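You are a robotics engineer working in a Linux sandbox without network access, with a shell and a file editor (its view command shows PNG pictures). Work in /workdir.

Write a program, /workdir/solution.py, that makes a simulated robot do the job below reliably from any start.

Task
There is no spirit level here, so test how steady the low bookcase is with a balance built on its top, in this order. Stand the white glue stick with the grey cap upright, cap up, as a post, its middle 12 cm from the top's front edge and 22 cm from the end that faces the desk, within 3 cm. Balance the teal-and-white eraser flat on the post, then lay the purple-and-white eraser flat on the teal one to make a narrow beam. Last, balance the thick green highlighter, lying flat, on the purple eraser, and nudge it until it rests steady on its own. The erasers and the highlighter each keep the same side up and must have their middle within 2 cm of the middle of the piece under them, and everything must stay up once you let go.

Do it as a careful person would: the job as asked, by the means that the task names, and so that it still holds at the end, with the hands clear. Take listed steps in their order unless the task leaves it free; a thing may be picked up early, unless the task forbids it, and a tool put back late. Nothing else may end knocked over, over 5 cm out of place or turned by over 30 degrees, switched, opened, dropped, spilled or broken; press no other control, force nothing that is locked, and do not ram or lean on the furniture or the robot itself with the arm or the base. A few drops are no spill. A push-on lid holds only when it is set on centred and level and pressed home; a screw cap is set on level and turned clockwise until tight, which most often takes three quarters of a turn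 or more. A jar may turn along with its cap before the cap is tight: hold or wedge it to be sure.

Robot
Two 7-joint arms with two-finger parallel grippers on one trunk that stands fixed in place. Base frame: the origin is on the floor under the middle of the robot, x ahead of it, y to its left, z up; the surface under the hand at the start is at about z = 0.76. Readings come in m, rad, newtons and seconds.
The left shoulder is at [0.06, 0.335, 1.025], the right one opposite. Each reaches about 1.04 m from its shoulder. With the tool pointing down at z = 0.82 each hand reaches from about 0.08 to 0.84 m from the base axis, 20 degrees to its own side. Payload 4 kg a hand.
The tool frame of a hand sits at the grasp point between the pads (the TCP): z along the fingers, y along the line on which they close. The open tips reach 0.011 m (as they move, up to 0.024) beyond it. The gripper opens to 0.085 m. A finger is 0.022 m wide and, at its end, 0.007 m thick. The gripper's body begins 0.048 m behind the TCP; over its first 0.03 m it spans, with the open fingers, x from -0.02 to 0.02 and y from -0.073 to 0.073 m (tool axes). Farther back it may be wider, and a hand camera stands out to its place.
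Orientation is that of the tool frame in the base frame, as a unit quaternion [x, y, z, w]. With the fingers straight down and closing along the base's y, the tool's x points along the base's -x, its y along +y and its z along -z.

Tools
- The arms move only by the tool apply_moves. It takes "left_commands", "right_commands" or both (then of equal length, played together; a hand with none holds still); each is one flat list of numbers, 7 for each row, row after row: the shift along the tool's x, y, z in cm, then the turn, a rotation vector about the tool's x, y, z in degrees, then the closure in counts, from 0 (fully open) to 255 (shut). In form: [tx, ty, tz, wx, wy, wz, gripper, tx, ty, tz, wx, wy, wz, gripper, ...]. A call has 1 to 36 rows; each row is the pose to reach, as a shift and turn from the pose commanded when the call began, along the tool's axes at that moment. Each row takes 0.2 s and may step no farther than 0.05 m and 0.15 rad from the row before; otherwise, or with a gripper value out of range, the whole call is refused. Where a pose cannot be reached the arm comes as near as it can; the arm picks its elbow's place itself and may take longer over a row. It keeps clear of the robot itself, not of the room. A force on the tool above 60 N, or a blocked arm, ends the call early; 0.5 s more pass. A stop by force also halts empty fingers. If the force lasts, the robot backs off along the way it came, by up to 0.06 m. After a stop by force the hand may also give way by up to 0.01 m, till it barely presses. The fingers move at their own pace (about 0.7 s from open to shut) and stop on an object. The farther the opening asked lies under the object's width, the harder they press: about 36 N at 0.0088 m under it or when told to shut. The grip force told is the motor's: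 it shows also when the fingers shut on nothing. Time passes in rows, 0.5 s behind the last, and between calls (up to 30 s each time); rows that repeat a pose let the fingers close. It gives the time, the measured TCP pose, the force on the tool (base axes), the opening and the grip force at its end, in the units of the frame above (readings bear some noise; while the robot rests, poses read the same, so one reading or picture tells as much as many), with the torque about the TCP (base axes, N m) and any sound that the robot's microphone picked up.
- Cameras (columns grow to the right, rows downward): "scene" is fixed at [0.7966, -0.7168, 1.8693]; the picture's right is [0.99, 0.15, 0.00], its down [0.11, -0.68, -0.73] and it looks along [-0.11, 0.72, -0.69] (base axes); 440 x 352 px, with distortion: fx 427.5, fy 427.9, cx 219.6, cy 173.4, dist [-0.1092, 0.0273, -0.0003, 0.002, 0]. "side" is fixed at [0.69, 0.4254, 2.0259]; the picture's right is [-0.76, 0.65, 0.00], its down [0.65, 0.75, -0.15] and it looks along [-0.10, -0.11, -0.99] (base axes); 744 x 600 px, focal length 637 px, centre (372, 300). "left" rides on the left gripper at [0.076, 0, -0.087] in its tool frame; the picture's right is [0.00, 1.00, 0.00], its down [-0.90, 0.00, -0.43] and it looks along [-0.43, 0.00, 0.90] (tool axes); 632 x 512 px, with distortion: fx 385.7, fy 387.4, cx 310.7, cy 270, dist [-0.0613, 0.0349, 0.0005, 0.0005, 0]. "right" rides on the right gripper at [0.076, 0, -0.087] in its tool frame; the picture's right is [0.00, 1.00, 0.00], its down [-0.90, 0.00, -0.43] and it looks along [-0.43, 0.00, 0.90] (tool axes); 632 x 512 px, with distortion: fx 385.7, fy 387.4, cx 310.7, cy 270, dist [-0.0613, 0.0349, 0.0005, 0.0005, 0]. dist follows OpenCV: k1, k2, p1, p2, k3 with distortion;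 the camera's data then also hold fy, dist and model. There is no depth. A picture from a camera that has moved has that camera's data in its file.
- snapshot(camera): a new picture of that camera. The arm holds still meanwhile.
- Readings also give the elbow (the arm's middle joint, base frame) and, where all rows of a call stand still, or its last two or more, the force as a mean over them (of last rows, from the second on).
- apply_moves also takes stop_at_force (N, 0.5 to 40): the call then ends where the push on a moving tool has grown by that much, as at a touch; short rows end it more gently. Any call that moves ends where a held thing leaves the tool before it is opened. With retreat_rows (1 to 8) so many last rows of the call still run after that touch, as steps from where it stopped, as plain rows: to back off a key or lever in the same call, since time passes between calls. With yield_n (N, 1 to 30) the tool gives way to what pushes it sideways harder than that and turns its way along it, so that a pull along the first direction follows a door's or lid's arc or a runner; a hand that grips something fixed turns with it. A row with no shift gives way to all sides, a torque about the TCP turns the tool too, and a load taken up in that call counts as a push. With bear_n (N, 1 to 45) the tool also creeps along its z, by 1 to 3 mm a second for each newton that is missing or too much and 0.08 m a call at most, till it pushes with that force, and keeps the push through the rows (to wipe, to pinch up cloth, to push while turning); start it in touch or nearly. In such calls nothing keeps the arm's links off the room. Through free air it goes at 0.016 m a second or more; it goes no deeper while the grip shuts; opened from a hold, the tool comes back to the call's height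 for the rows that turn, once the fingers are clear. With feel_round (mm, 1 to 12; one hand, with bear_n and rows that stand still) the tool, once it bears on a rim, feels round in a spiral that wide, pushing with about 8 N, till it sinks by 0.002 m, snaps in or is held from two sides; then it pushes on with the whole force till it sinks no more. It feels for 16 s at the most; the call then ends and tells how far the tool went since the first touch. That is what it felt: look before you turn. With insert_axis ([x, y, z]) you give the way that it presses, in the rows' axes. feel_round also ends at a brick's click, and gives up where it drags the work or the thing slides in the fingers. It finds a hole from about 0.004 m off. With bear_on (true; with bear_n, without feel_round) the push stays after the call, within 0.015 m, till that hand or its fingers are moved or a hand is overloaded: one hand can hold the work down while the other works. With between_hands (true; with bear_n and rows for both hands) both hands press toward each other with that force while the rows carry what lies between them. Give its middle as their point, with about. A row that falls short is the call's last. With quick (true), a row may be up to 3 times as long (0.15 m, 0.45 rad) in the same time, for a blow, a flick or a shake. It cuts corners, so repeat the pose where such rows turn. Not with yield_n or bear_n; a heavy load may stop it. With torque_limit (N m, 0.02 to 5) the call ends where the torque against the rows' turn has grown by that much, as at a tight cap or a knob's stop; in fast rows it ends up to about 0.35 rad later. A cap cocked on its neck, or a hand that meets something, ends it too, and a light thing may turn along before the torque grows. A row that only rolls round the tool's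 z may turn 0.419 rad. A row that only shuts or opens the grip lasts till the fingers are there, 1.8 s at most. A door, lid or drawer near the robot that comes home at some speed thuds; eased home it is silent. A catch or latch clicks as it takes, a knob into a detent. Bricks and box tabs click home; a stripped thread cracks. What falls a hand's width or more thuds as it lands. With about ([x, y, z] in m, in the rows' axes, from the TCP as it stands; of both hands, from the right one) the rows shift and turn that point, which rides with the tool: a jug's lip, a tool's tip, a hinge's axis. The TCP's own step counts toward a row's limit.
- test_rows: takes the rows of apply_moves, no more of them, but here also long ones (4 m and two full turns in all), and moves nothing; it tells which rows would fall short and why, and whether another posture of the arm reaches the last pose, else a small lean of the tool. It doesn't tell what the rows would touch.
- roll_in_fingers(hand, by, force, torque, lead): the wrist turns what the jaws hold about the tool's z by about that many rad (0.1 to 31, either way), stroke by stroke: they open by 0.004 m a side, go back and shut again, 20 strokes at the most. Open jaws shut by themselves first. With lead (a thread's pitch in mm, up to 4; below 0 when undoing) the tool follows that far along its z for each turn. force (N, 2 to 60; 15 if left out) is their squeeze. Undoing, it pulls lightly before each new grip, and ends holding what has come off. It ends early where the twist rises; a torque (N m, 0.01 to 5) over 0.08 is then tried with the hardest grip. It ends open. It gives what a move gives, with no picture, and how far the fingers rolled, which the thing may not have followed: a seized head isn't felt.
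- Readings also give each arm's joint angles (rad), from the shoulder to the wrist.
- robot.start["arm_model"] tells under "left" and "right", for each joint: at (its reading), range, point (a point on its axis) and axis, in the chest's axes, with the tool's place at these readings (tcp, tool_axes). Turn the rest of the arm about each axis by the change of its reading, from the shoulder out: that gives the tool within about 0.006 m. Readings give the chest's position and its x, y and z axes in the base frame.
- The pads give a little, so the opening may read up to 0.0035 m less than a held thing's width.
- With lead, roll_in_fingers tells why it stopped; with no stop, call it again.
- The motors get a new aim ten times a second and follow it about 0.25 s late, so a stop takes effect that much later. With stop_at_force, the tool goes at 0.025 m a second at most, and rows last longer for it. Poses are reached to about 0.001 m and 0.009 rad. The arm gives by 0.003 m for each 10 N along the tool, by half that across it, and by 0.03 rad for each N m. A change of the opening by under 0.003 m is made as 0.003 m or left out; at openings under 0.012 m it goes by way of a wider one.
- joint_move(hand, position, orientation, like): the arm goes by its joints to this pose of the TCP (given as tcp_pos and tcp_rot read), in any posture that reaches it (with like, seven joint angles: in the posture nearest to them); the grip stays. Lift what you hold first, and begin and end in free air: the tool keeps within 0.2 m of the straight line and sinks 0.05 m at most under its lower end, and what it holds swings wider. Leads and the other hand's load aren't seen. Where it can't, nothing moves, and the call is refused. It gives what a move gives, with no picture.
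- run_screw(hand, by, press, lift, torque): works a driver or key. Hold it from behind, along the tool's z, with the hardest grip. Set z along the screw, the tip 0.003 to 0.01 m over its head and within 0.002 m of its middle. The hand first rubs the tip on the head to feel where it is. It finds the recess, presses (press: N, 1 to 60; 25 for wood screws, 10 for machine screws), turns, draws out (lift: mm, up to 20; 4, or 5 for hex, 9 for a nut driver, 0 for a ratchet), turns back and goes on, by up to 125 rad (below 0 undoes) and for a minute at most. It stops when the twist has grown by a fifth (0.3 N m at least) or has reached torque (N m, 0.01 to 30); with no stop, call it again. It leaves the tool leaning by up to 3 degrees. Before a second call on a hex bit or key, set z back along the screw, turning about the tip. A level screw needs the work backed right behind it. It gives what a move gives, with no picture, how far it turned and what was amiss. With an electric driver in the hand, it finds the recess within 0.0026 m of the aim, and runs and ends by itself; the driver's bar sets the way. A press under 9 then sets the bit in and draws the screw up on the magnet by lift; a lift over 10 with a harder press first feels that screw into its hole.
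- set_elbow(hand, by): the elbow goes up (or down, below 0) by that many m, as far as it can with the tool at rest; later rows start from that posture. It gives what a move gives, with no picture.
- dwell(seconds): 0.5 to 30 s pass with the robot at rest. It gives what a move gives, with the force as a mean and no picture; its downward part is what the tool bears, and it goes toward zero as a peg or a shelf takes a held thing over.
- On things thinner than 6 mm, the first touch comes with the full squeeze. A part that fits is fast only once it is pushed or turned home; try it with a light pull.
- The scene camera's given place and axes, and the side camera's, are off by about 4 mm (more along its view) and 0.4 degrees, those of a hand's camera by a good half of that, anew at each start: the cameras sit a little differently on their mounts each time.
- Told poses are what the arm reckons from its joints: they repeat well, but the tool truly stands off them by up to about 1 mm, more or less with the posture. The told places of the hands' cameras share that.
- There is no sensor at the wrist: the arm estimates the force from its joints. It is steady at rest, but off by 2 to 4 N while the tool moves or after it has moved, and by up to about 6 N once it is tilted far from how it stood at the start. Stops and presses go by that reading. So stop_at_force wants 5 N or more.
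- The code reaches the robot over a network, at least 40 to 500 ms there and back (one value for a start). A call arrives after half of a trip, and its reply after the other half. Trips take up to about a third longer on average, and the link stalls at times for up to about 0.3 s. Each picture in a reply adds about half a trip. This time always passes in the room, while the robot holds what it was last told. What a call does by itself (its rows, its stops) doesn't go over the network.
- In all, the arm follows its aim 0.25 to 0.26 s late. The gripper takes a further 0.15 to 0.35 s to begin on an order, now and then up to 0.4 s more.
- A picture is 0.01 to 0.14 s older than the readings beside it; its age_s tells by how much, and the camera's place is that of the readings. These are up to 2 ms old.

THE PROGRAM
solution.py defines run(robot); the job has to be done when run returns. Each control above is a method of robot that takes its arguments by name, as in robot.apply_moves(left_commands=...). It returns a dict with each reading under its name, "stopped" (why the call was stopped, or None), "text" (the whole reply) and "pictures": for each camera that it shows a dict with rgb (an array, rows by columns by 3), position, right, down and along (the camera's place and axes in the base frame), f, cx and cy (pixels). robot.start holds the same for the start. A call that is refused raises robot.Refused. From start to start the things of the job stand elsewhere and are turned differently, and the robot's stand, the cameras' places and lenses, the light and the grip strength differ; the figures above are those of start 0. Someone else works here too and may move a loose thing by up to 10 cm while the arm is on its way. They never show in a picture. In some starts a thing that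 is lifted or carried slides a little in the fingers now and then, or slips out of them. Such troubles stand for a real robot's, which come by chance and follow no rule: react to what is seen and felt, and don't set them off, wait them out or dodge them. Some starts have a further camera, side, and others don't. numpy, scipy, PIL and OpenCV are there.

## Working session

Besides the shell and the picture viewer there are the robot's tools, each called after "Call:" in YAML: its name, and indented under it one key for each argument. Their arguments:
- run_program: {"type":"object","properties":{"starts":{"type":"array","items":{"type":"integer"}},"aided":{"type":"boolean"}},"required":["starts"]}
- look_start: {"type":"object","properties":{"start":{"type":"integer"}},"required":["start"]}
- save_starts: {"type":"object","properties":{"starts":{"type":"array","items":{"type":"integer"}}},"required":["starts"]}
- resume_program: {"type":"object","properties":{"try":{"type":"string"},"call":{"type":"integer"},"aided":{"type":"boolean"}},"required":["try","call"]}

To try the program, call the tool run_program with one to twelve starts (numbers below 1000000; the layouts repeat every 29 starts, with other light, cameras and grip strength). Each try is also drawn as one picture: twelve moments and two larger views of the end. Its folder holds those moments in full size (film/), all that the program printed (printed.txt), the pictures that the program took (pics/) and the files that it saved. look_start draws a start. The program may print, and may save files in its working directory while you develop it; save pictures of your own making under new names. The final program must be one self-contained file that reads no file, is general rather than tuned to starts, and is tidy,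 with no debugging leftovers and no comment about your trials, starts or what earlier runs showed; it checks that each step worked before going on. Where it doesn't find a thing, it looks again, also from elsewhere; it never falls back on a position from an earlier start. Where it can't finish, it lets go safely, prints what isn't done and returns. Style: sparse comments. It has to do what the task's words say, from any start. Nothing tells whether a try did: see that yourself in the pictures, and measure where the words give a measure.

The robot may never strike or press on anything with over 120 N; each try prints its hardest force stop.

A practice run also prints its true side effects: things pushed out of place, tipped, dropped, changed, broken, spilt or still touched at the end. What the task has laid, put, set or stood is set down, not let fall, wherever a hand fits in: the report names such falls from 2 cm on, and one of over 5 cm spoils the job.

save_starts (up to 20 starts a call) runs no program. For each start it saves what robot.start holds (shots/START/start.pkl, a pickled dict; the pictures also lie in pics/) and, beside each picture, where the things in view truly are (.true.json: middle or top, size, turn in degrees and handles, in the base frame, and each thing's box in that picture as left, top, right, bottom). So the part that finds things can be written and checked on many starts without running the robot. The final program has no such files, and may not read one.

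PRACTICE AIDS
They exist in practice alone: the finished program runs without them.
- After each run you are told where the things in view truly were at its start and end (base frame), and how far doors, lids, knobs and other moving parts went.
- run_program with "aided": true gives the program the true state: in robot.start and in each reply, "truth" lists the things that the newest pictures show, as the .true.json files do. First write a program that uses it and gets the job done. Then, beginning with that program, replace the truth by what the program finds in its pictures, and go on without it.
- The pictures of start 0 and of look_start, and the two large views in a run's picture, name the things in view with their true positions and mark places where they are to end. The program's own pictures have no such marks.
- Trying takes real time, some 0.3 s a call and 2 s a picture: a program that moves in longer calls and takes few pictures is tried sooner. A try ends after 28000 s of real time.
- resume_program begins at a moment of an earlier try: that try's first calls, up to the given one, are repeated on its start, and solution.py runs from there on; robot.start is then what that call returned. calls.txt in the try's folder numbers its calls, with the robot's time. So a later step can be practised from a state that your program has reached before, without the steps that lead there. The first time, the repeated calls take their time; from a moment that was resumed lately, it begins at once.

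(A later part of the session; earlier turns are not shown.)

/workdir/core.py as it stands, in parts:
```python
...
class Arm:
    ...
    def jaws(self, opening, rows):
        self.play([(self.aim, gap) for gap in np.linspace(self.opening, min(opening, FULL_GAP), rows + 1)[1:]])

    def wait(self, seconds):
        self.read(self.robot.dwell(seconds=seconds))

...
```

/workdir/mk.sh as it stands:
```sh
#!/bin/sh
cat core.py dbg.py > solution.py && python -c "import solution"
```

View /workdir/v/a.png

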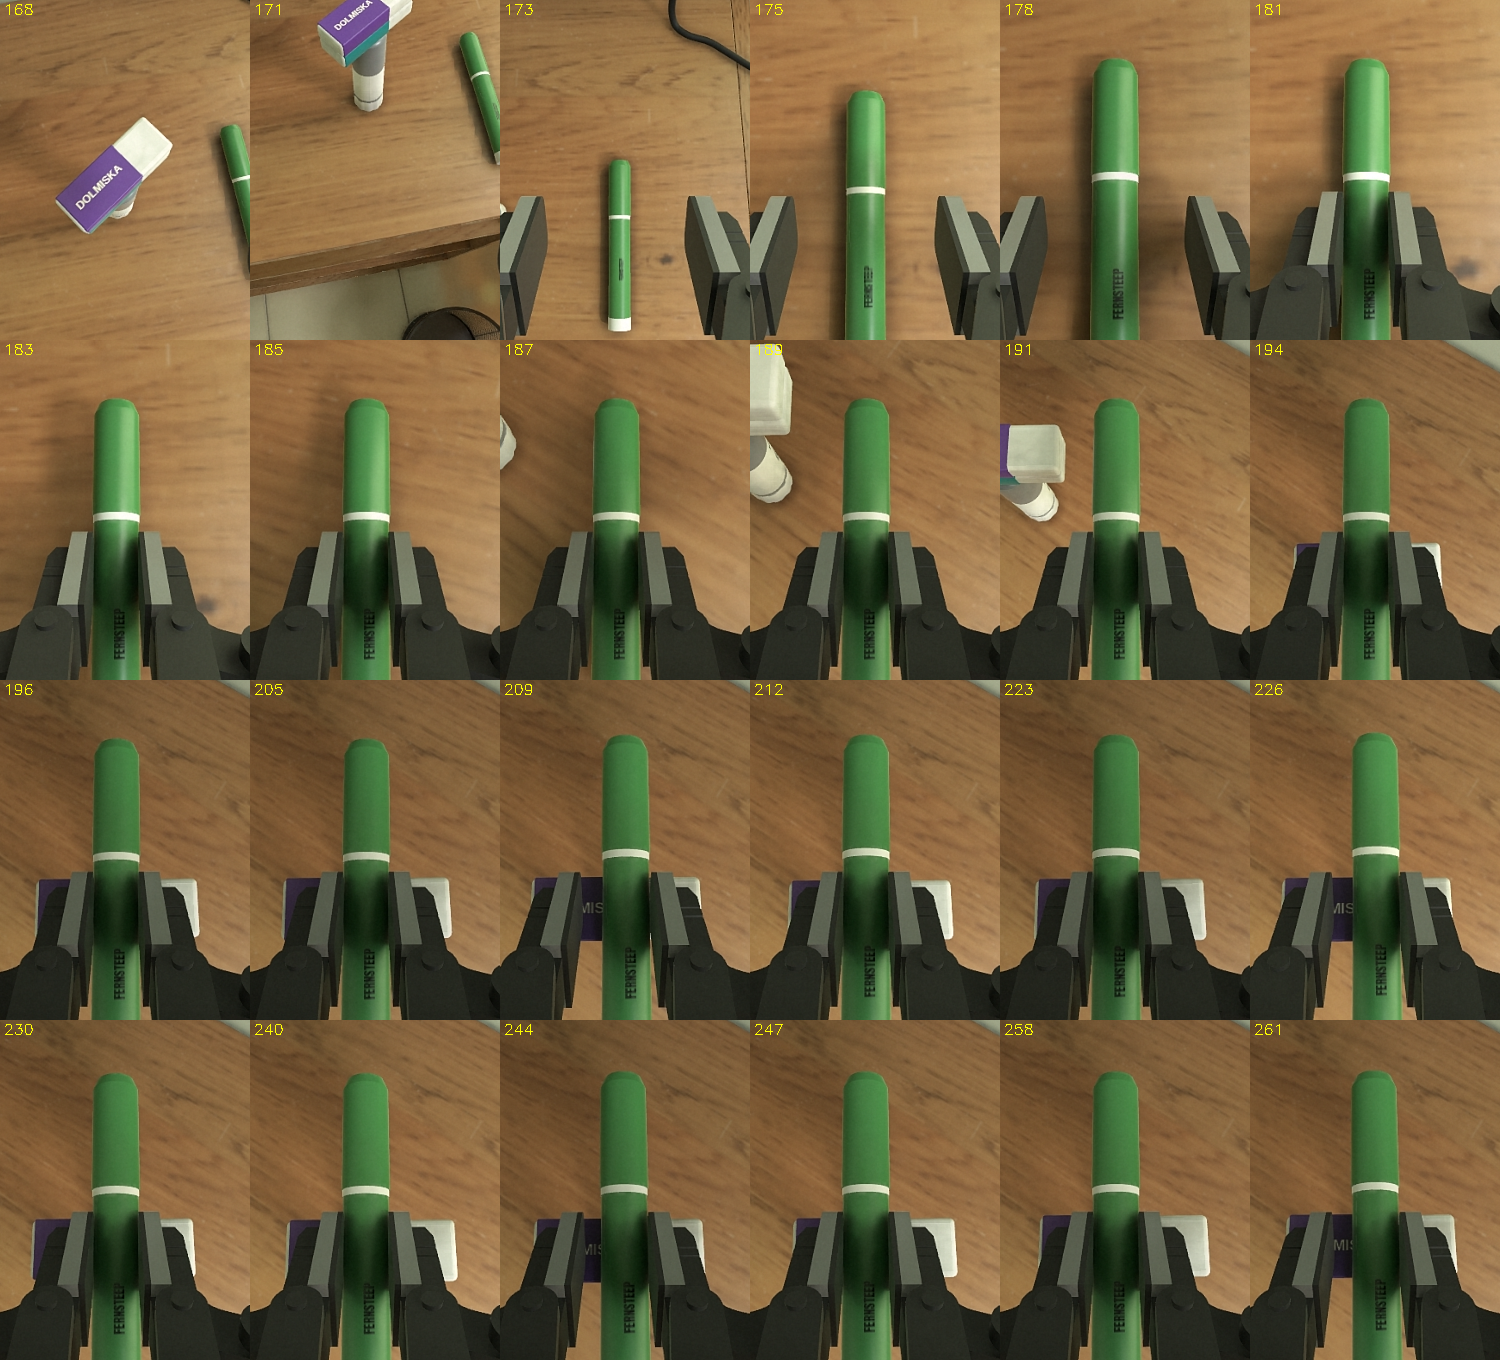

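```bash
cd /workdir && python - <<'E'
import cv2,numpy as np,glob
ims=[]
for n in (277,281,289,291,294,296,299,301,303,305,307,309,312,314,324,331,333,335,337,340,356,358,360,362,366,368,376,384,393,396,401,403,407,409,135):
    im=cv2.imread('/workdir/runs/022_start121/pics/%03d_left.png'%n); im=cv2.resize(im,(220,178),interpolation=cv2.INTER_AREA); cv2.putText(im,str(n),(3,14),0,0.5,(0,255,255),1); ims.append(im)
cv2.imwrite('/workdir/v/a.png',np.vstack([np.hstack(ims[i:i+7]) for i in range(0,len(ims),7)]))
E
./mk.sh
```

```text
(no output)
```

View /workdir/v/a.png

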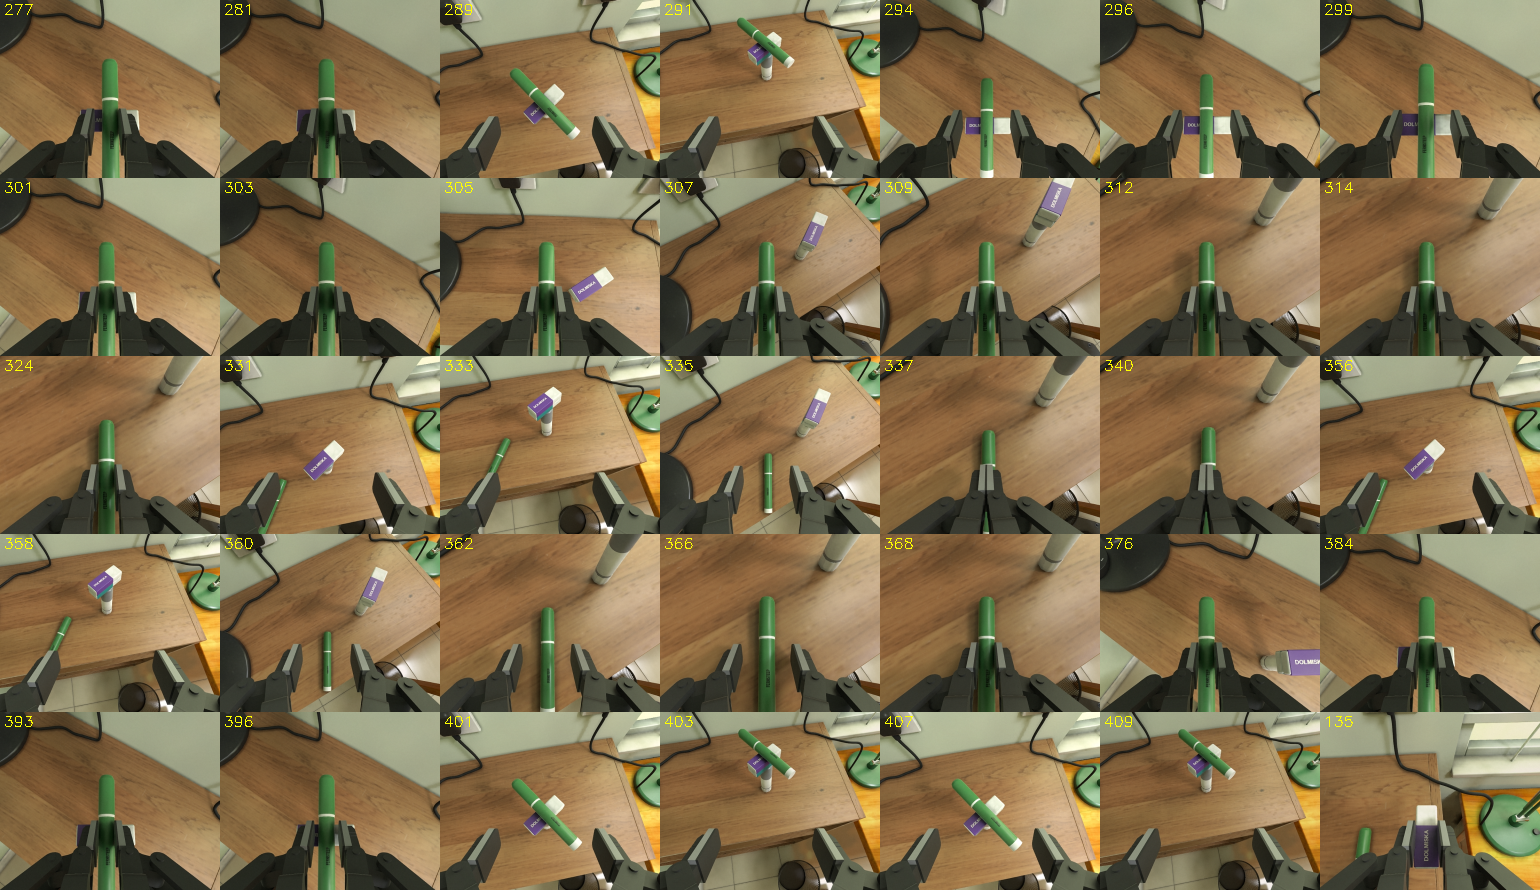

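Call:
run_program:
  starts: [120,121,123]
  aided: true

```text
start 120: the program ran to its end; ended at 263 s after 189 calls; force stops 0; side effects: none; picture: runs/023_start120/film.png
truly, at the start (base frame, m): glue stick middle [0.919, 0.293, 0.948], turned -113.0 degrees; low bookcase top top [0.838, 0.37, 0.9], turned -90.0 degrees; eraser middle [0.73, 0.38, 0.906], turned -90.0 degrees; eraser middle [0.74, 0.03, 0.906], turned 0.0 degrees; highlighter middle [0.78, 0.1, 0.908], turned 0.0 degrees; mug middle [0.53, -0.2, 0.807], turned -50.0 degrees
truly, at the end (base frame, m): glue stick middle [0.797, 0.199, 0.948], turned -155.0 degrees; low bookcase top top [0.838, 0.37, 0.9], turned -90.0 degrees; eraser middle [0.797, 0.2, 1.003], turned -56.0 degrees; eraser middle [0.797, 0.199, 1.014], turned -55.0 degrees; highlighter middle [0.798, 0.2, 1.028], turned 34.0 degrees; desk fan vanes middle [0.803, 0.58, 1.165], turned to 0.0 degrees (shut 0.0, open 180.0)
truly, parts that move: desk fan vanes turns from 0 (shut) to 180 (open) degrees: 0 at the start, 0 to 0 on the way, 0 at the end; desk fan speed dial turns from 0 (shut) to 120 (open) degrees: 0 at the start, 0 to 0 on the way, 0 at the end; desk lamp switch slides from 0 (shut) to 2 (open) mm: -0 at the start, -0 to -0 on the way, -0 at the end
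The glue stick stands 12.0 cm from the front edge and 22.0 cm from the desk end.
The teal eraser lies 0 mm off the middle of the piece below.
The purple eraser lies 1 mm off the middle of the piece below.
The highlighter lies 2 mm off the middle of the piece below.
[189 263s] END cpu 14

start 121: the program ran to its end; ended at 278 s after 199 calls; force stops 0; side effects: none; picture: runs/023_start121/film.png
truly, at the start (base frame, m): glue stick middle [0.833, 0.371, 0.948], turned 103.0 degrees; low bookcase top top [0.838, 0.37, 0.9], turned -90.0 degrees; eraser middle [0.73, 0.38, 0.906], turned -90.0 degrees; eraser middle [0.74, 0.03, 0.906], turned 0.0 degrees; highlighter middle [0.78, 0.1, 0.908], turned 0.0 degrees; mug middle [0.53, -0.2, 0.807], turned -50.0 degrees; code slip middle [0.51, -0.325, 0.761], its own corners [[0.457, -0.355, 0.76], [0.556, -0.365, 0.76], [0.563, -0.296, 0.76], [0.464, -0.285, 0.76]], 100% lying open
truly, at the end (base frame, m): glue stick middle [0.799, 0.2, 0.948], turned 86.0 degrees; low bookcase top top [0.838, 0.37, 0.9], turned -90.0 degrees; eraser middle [0.798, 0.199, 1.003], turned -55.0 degrees; eraser middle [0.798, 0.199, 1.014], turned -56.0 degrees; highlighter middle [0.799, 0.2, 1.028], turned 33.0 degrees; desk fan vanes middle [0.803, 0.58, 1.165], turned to 0.0 degrees (shut 0.0, open 180.0)
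truly, parts that move: desk fan vanes turns from 0 (shut) to 180 (open) degrees: 0 at the start, 0 to 0 on the way, 0 at the end; desk fan speed dial turns from 0 (shut) to 120 (open) degrees: 0 at the start, 0 to 0 on the way, 0 at the end; desk lamp switch slides from 0 (shut) to 2 (open) mm: -0 at the start, -0 to -0 on the way, -0 at the end
Setback: the teal eraser is not where it was.
The glue stick stands 12.0 cm from the front edge and 22.0 cm from the desk end.
The teal eraser lies 1 mm off the middle of the piece below.
The purple eraser lies 0 mm off the middle of the piece below.
The highlighter lies 1 mm off the middle of the piece below.
[199 278s] END cpu 15

start 123: the program ran to its end; ended at 249 s after 185 calls; force stops 0; side effects: none; picture: runs/023_start123/film.png
truly, at the start (base frame, m): glue stick middle [0.732, 0.28, 0.948], turned -18.0 degrees; low bookcase top top [0.838, 0.37, 0.9], turned -90.0 degrees; eraser middle [0.73, 0.38, 0.906], turned -90.0 degrees; eraser middle [0.74, 0.03, 0.906], turned 0.0 degrees; highlighter middle [0.78, 0.1, 0.908], turned 0.0 degrees; mug middle [0.53, -0.2, 0.807], turned -50.0 degrees
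truly, at the end (base frame, m): glue stick middle [0.798, 0.2, 0.948], turned -13.0 degrees; low bookcase top top [0.838, 0.37, 0.9], turned -90.0 degrees; eraser middle [0.798, 0.2, 1.003], turned -56.0 degrees; eraser middle [0.799, 0.199, 1.014], turned -56.0 degrees; highlighter middle [0.798, 0.2, 1.028], turned 34.0 degrees; desk fan vanes middle [0.803, 0.58, 1.165], turned to 0.0 degrees (shut 0.0, open 180.0)
truly, parts that move: desk fan vanes turns from 0 (shut) to 180 (open) degrees: 0 at the start, 0 to 0 on the way, 0 at the end; desk fan speed dial turns from 0 (shut) to 120 (open) degrees: 0 at the start, 0 to 0 on the way, 0 at the end; desk lamp switch slides from 0 (shut) to 2 (open) mm: -0 at the start, -0 to -0 on the way, -0 at the end
The glue stick stands 12.1 cm from the front edge and 21.9 cm from the desk end.
The teal eraser lies 1 mm off the middle of the piece below.
The purple eraser lies 1 mm off the middle of the piece below.
The highlighter lies 1 mm off the middle of the piece below.
[185 248s] END cpu 15
```

```bash
cd /workdir && sed -n 160,182p runs/022_start121/calls.txt | tr '\n' ';'; cat > x1.py <<'E'

def run(robot):
    arm = Arm(robot, "left")
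    def show(tag):
        r = robot.snapshot(camera="left")
        print(tag, round(r['clock'],1), np.round(1000*arm.gap,1), arm.force, np.round(arm.tool.pos,4), [(t['name'][:4], t['centre'], t['yaw'], t['tilt']) for t in r['truth'] if t['name'] in ('highlighter','eraser','glue stick')])
    show('start')
    arm.opening = 0.012
    for g in (0.0155, 0.019, 0.023):
        arm.jaws(g, 3); show(g)
    for k in range(3):
        arm.wait(1); show('wait')
    arm.jaws(0.045, 8); show('wide')
    for k in range(5):
        arm.wait(2); show('wait')
E
cat core.py x1.py > solution.py
```

```text
160 226.1 s snapshot;161 228.2 s apply_moves;162 228.4 s snapshot;163 230.5 s apply_moves;164 230.7 s snapshot;165 233.0 s apply_moves;166 233.3 s snapshot;167 235.0 s apply_moves;168 235.2 s snapshot;169 236.3 s apply_moves;170 237.2 s apply_moves;171 238.2 s apply_moves;172 239.1 s apply_moves;173 240.0 s apply_moves;174 241.7 s apply_moves;175 242.7 s apply_moves;176 243.6 s apply_moves;177 243.8 s snapshot;178 247.8 s apply_moves;179 251.1 s dwell;180 251.3 s snapshot;181 254.0 s apply_moves;182 255.2 s apply_moves;
```

Call:
resume_program:
  try: "022_start121"
  call: 177
  aided: true

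```text
start 121: the program crashed; ended at 244 s after 1 calls; force stops 0; side effects: highlighter is still touched; picture: runs/024_start121/film.png
truly, at the start (base frame, m): glue stick middle [0.833, 0.371, 0.948], turned 103.0 degrees; low bookcase top top [0.838, 0.37, 0.9], turned -90.0 degrees; eraser middle [0.73, 0.38, 0.906], turned -90.0 degrees; eraser middle [0.74, 0.03, 0.906], turned 0.0 degrees; highlighter middle [0.78, 0.1, 0.908], turned 0.0 degrees; mug middle [0.53, -0.2, 0.807], turned -50.0 degrees; code slip middle [0.51, -0.325, 0.761], its own corners [[0.457, -0.355, 0.76], [0.556, -0.365, 0.76], [0.563, -0.296, 0.76], [0.464, -0.285, 0.76]], 100% lying open
truly, at the end (base frame, m): glue stick middle [0.799, 0.2, 0.948], turned 86.0 degrees; low bookcase top top [0.838, 0.37, 0.9], turned -90.0 degrees; eraser middle [0.8, 0.201, 1.003], turned -56.0 degrees; eraser middle [0.8, 0.201, 1.014], turned -56.0 degrees; highlighter middle [0.799, 0.2, 1.028], turned 33.0 degrees; desk lamp plug middle [0.988, 0.05, 1.03], turned -90.0 degrees; desk fan plug middle [0.988, 0.34, 1.03], turned -90.0 degrees; desk fan cord middle [0.954, 0.397, 0.922]; desk lamp cord middle [0.923, -0.041, 0.893]; paperback middle [0.802, 0.346, 0.728], turned -90.0 degrees; paperback middle [0.802, 0.384, 0.735], turned -90.0 degrees; paperback middle [0.802, 0.42, 0.739], turned -90.0 degrees; desk fan middle [0.845, 0.58, 1.099], turned -90.0 degrees; desk fan speed dial middle [0.775, 0.58, 0.947], turned to 0.0 degrees (shut 0.0, open 120.0); desk fan vanes middle [0.803, 0.58, 1.165], turned to 0.0 degrees (shut 0.0, open 180.0); paperback middle [0.802, 0.453, 0.737], turned -90.0 degrees
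truly, parts that move: desk fan vanes turns from 0 (shut) to 180 (open) degrees: 0 at the start, 0 to 0 on the way, 0 at the end; desk fan speed dial turns from 0 (shut) to 120 (open) degrees: 0 at the start, 0 to 0 on the way, 0 at the end; desk lamp switch slides from 0 (shut) to 2 (open) mm: -0 at the start, -0 to -0 on the way, -0 at the end
Traceback (most recent call last):
  File "solution.py", line 1572, in run
    show('start')
    ~~~~^^^^^^^^^
  File "solution.py", line 1571, in show
    print(tag, round(r['clock'],1), np.round(1000*arm.gap,1), arm.force, np.round(arm.tool.pos,4), [(t['name'][:4], t['centre'], t['yaw'], t['tilt']) for t in r['truth'] if t['name'] in ('highlighter','eraser','glue stick')])
                     ~^^^^^^^^^
KeyError: 'clock'
```

```bash
cd /workdir && sed -i "s/round(r\['clock'\],1), //" x1.py && cat core.py x1.py > solution.py
```

```text
(no output)
```

Call:
resume_program:
  try: "022_start121"
  call: 177
  aided: true

```text
start 121: the program ran to its end; ended at 275 s after 25 calls; force stops 0; side effects: none; picture: runs/025_start121/film.png
truly, at the start (base frame, m): glue stick middle [0.833, 0.371, 0.948], turned 103.0 degrees; low bookcase top top [0.838, 0.37, 0.9], turned -90.0 degrees; eraser middle [0.73, 0.38, 0.906], turned -90.0 degrees; eraser middle [0.74, 0.03, 0.906], turned 0.0 degrees; highlighter middle [0.78, 0.1, 0.908], turned 0.0 degrees; mug middle [0.53, -0.2, 0.807], turned -50.0 degrees; code slip middle [0.51, -0.325, 0.761], its own corners [[0.457, -0.355, 0.76], [0.556, -0.365, 0.76], [0.563, -0.296, 0.76], [0.464, -0.285, 0.76]], 100% lying open
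truly, at the end (base frame, m): glue stick middle [0.799, 0.201, 0.948], turned 86.0 degrees; low bookcase top top [0.838, 0.37, 0.9], turned -90.0 degrees; eraser middle [0.8, 0.201, 1.014], turned -56.0 degrees; highlighter middle [0.801, 0.197, 1.028], turned 33.0 degrees; desk lamp plug middle [0.988, 0.05, 1.03], turned -90.0 degrees; desk fan plug middle [0.988, 0.34, 1.03], turned -90.0 degrees; desk fan cord middle [0.954, 0.397, 0.922]; desk lamp cord middle [0.923, -0.041, 0.893]; paperback middle [0.802, 0.346, 0.728], turned -90.0 degrees; paperback middle [0.802, 0.384, 0.735], turned -90.0 degrees; paperback middle [0.802, 0.42, 0.739], turned -90.0 degrees; desk fan middle [0.845, 0.58, 1.099], turned -90.0 degrees; desk fan speed dial middle [0.775, 0.58, 0.947], turned to 0.0 degrees (shut 0.0, open 120.0); paperback middle [0.802, 0.453, 0.737], turned -90.0 degrees; desk fan vanes middle [0.803, 0.58, 1.165], turned to 0.0 degrees (shut 0.0, open 180.0); paperback middle [0.802, 0.486, 0.728], turned -90.0 degrees
truly, parts that move: desk fan speed dial turns from 0 (shut) to 120 (open) degrees: 0 at the start, 0 to 0 on the way, 0 at the end; desk fan vanes turns from 0 (shut) to 180 (open) degrees: 0 at the start, 0 to 0 on the way, 0 at the end
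start 15.6 [ 0.3 -2.4  5.1] [0.7905 0.1948 1.0477] [('glue', [0.799, 0.2, 0.948], 86.0, 0), ('eras', [0.8, 0.201, 1.014], -56.0, 0), ('high', [0.799, 0.2, 1.028], 33.0, 0)]
0.0155 16.1 [ 0.3 -3.   3. ] [0.79   0.195  1.0468] [('glue', [0.798, 0.202, 0.949], 86.0, 2), ('eras', [0.798, 0.205, 1.015], -56.0, 2), ('high', [0.799, 0.2, 1.029], 34.0, 2)]
0.019 19.1 [ 0.8 -3.   3.3] [0.7899 0.1946 1.0463] [('glue', [0.798, 0.201, 0.949], 86.0, 1), ('eras', [0.798, 0.203, 1.015], -56.0, 1), ('high', [0.8, 0.199, 1.028], 34.0, 1)]
0.023 23.1 [ 0.4 -3.3  2.6] [0.7901 0.1949 1.0456] [('glue', [0.799, 0.201, 0.949], 86.0, 0), ('eras', [0.799, 0.202, 1.014], -56.0, 0), ('high', [0.801, 0.197, 1.028], 34.0, 1)]
wait 23.1 [ 0.4 -3.2  2.5] [0.7902 0.195  1.0456] [('glue', [0.799, 0.201, 0.949], 86.0, 0), ('eras', [0.8, 0.202, 1.014], -56.0, 0), ('high', [0.801, 0.197, 1.028], 34.0, 1)]
wait 23.1 [ 0.6 -3.   2.1] [0.7902 0.195  1.0456] [('glue', [0.799, 0.201, 0.949], 86.0, 0), ('eras', [0.799, 0.202, 1.014], -56.0, 0), ('high', [0.801, 0.197, 1.028], 34.0, 1)]
wait 23.1 [ 0.6 -3.   2.3] [0.7902 0.195  1.0456] [('glue', [0.799, 0.201, 0.949], 86.0, 0), ('eras', [0.799, 0.202, 1.014], -56.0, 0), ('high', [0.801, 0.197, 1.028], 34.0, 1)]
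wide 45.1 [ 0.2 -2.9  1.2] [0.7904 0.1953 1.046 ] [('glue', [0.799, 0.201, 0.948], 86.0, 0), ('eras', [0.8, 0.201, 1.014], -56.0, 0), ('high', [0.801, 0.197, 1.028], 33.0, 0)]
wait 45.1 [ 0.2 -2.9  1.3] [0.7904 0.1952 1.046 ] [('glue', [0.799, 0.201, 0.948], 86.0, 0), ('eras', [0.8, 0.201, 1.014], -56.0, 0), ('high', [0.801, 0.197, 1.028], 33.0, 0)]
wait 45.1 [ 0.3 -2.9  1.3] [0.7905 0.1952 1.046 ] [('glue', [0.799, 0.201, 0.948], 86.0, 0), ('eras', [0.8, 0.201, 1.014], -56.0, 0), ('high', [0.801, 0.197, 1.028], 33.0, 0)]
wait 45.1 [ 0.2 -2.8  1.3] [0.7904 0.1953 1.046 ] [('glue', [0.799, 0.201, 0.948], 86.0, 0), ('eras', [0.8, 0.201, 1.014], -56.0, 0), ('high', [0.801, 0.197, 1.028], 33.0, 0)]
wait 45.1 [ 0.3 -2.8  1.2] [0.7904 0.1952 1.046 ] [('glue', [0.799, 0.201, 0.948], 86.0, 0), ('eras', [0.8, 0.201, 1.014], -56.0, 0), ('high', [0.801, 0.197, 1.028], 33.0, 0)]
wait 45.1 [ 0.3 -2.7  1.2] [0.7905 0.1952 1.046 ] [('glue', [0.799, 0.201, 0.948], 86.0, 0), ('eras', [0.8, 0.201, 1.014], -56.0, 0), ('high', [0.801, 0.197, 1.028], 33.0, 0)]
```

```bash
cd /workdir && python - <<'E'
import cv2,numpy as np,glob
fs=sorted(glob.glob('/workdir/runs/025_start121/pics/*_left.png')); print([f[-12:-9] for f in fs])
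ims=[]
for f in fs[-13:][:4]+[fs[-6],fs[-1]]:
    im=cv2.imread(f)[260:460,190:440]; im=cv2.resize(im,None,fx=2,fy=2,interpolation=cv2.INTER_CUBIC); im=np.uint8(255*(im/255.)**0.6); cv2.putText(im,f[-12:-9],(3,14),0,0.5,(0,255,255),1); ims.append(im)
cv2.imwrite('/workdir/v/a.png',np.vstack([np.hstack(ims[i:i+3]) for i in range(0,len(ims),3)]))
E
grep -h -E "TOUCH|WATCH" runs/023_*/dbg.txt runs/021*103/dbg.txt runs/019_start10[0-2]/dbg.txt | cut -c1-80 | paste - - - | cut -c1-200
```

```text
['207', '208', '210', '212', '214', '216', '218', '221', '223', '225', '227', '229', '232', '234']
[35 59s] TOUCH True 5.0 [0.1 1.4 4.9]	[59 98s] TOUCH True 2.0 [2.5 0.9 1.1]	[86 125s] TOUCH True 5.4 [2.  0.3 0.4]
[88 130s] WATCH teal eraser [0. 0. 0.]	[130 178s] TOUCH True 4.2 [-0.3  0.4  2.1]	[132 182s] WATCH purple eraser [0. 0. 0.]
[172 234s] TOUCH True 4.8 [1.  0.2 2.5]	[176 242s] WATCH highlighter [-0.2062  0.3028 -0.    ]	[34 64s] TOUCH True 4.8 [ 0.3 -0.6  3. ]
[68 112s] TOUCH True 3.9 [ 0.6 -1.2  4. ]	[96 141s] TOUCH True 4.6 [ 1.2 -2.3  3.5]	[98 145s] WATCH teal eraser [0. 0. 0.]
[141 198s] TOUCH True 5.5 [0.1 2.1 2.6]	[143 203s] WATCH purple eraser [0. 0. 0.]	[182 249s] TOUCH True 5.6 [ 0.6 -3.4  4.5]
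[186 257s] WATCH highlighter [ 0.0709 -0.1053  0.    ]	[35 58s] TOUCH True 5.1 [1.1 1.  0.9]	[57 86s] TOUCH True 2.2 [0.6 0.  1.3]
[85 114s] TOUCH True 5.7 [ 0.1 -1.2 -0.3]	[87 118s] WATCH teal eraser [0. 0. 0.]	[127 168s] TOUCH True 3.0 [1.  2.5 2.9]
[129 172s] WATCH purple eraser [0. 0. 0.]	[168 218s] TOUCH True 6.3 [-1.  -0.4  1.9]	[172 226s] WATCH highlighter [-0.2641  0.3911  0.    ]
[35 71s] TOUCH True 5.0 [0.1 1.4 3.3]	[65 120s] TOUCH True 4.3 [0.6 1.2 5.6]	[87 148s] TOUCH True 2.0 [0.4 2.2 5. ]
[89 153s] WATCH teal eraser [0. 0. 0.]	[132 214s] TOUCH True 5.6 [-0.2  0.4  5.5]	[134 218s] WATCH purple eraser [0. 0. 0.]
[170 271s] TOUCH True 4.1 [0.9 1.9 4.5]	[174 279s] WATCH highlighter [-0.0976  0.1446  0.    ]	[35 62s] TOUCH True 4.5 [-2.6  1.8  3.4]
[59 95s] TOUCH True 4.0 [-1.5  0.   3.5]	[87 124s] TOUCH True 5.0 [-1.1  1.2  3.6]	[89 128s] WATCH teal eraser [0. 0. 0.]
[132 179s] TOUCH True 4.9 [-1.5  0.2  1. ]	[134 183s] WATCH purple eraser [0. 0. 0.]	[173 230s] TOUCH True 5.4 [-1.4  1.4  4.3]
[177 237s] WATCH highlighter [ 0.1826 -0.2675 -0.    ]	[34 58s] TOUCH True 4.5 [ 1.3 -0.9  3.8]	[57 87s] TOUCH True 3.7 [ 2.1 -0.6  2.6]
[84 113s] TOUCH True 4.3 [ 1.4 -2.   2.7]	[86 117s] WATCH teal eraser [0. 0. 0.]	[129 166s] TOUCH True 4.9 [-0.1  0.2  2.7]
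[131 170s] WATCH purple eraser [0. 0. 0.]	[172 225s] TOUCH True 4.9 [ 1.2 -1.6  3.9]	[176 232s] WATCH highlighter [-0.2598  0.3882 -0.    ]
[35 56s] TOUCH True 5.0 [1.2 0.3 2.6]	[60 84s] TOUCH True 5.0 [2.7 0.7 1.9]	[87 107s] TOUCH True 4.7 [1.6 2.  3.8]
[89 111s] WATCH teal eraser [0. 0. 0.]	[132 156s] TOUCH True 5.6 [0.8 2.1 0.5]	[134 160s] WATCH purple eraser [0. 0. 0.]
[174 208s] TOUCH True 5.3 [ 1.5 -0.4  4.8]	[178 215s] WATCH highlighter [-0.0627  0.0912 -0.    ]	
```

View /workdir/v/a.png

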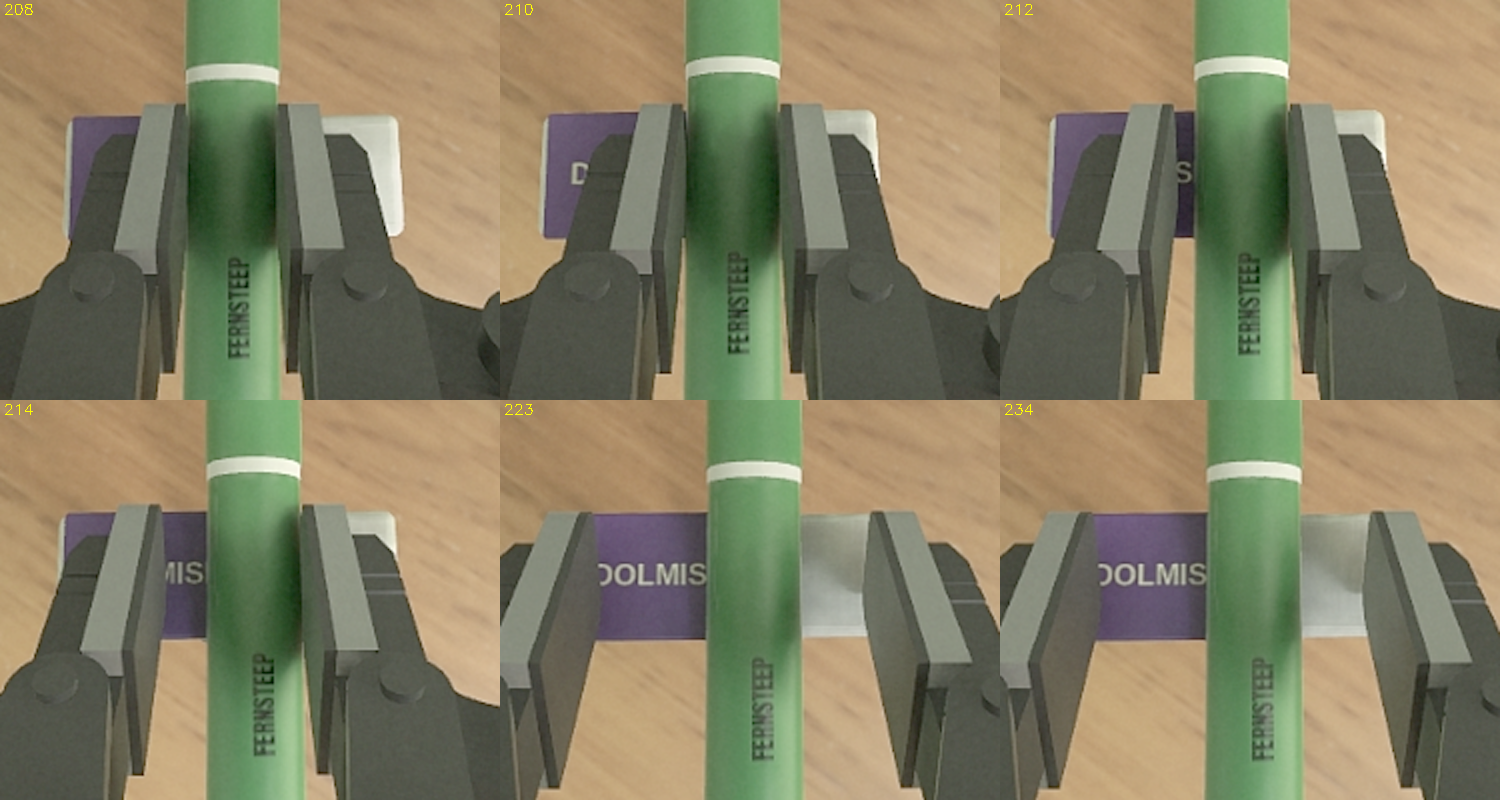

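```bash
cd /workdir && cp core.py solution.py && cmp core.py old/core_v2b.py && echo same && wc -l core.py && ls
```

```text
same
1565 core.py
calib.pkl
core.py
core_v1.py
d2.py
dbg.py
ed.py
exp.py
fin.py
mk.sh
mkviews.py
mont.py
o1.txt
o2.txt
old
p1.py
p2.py
p3.py
p4.py
pads.pkl
pics
runs
sc.pkl
shots
solution.py
start0
surveys.pkl
t25.pkl
t30.py
t31.py
t32.py
t33.py
t34.py
t35.py
t36.py
v
x1.py
```

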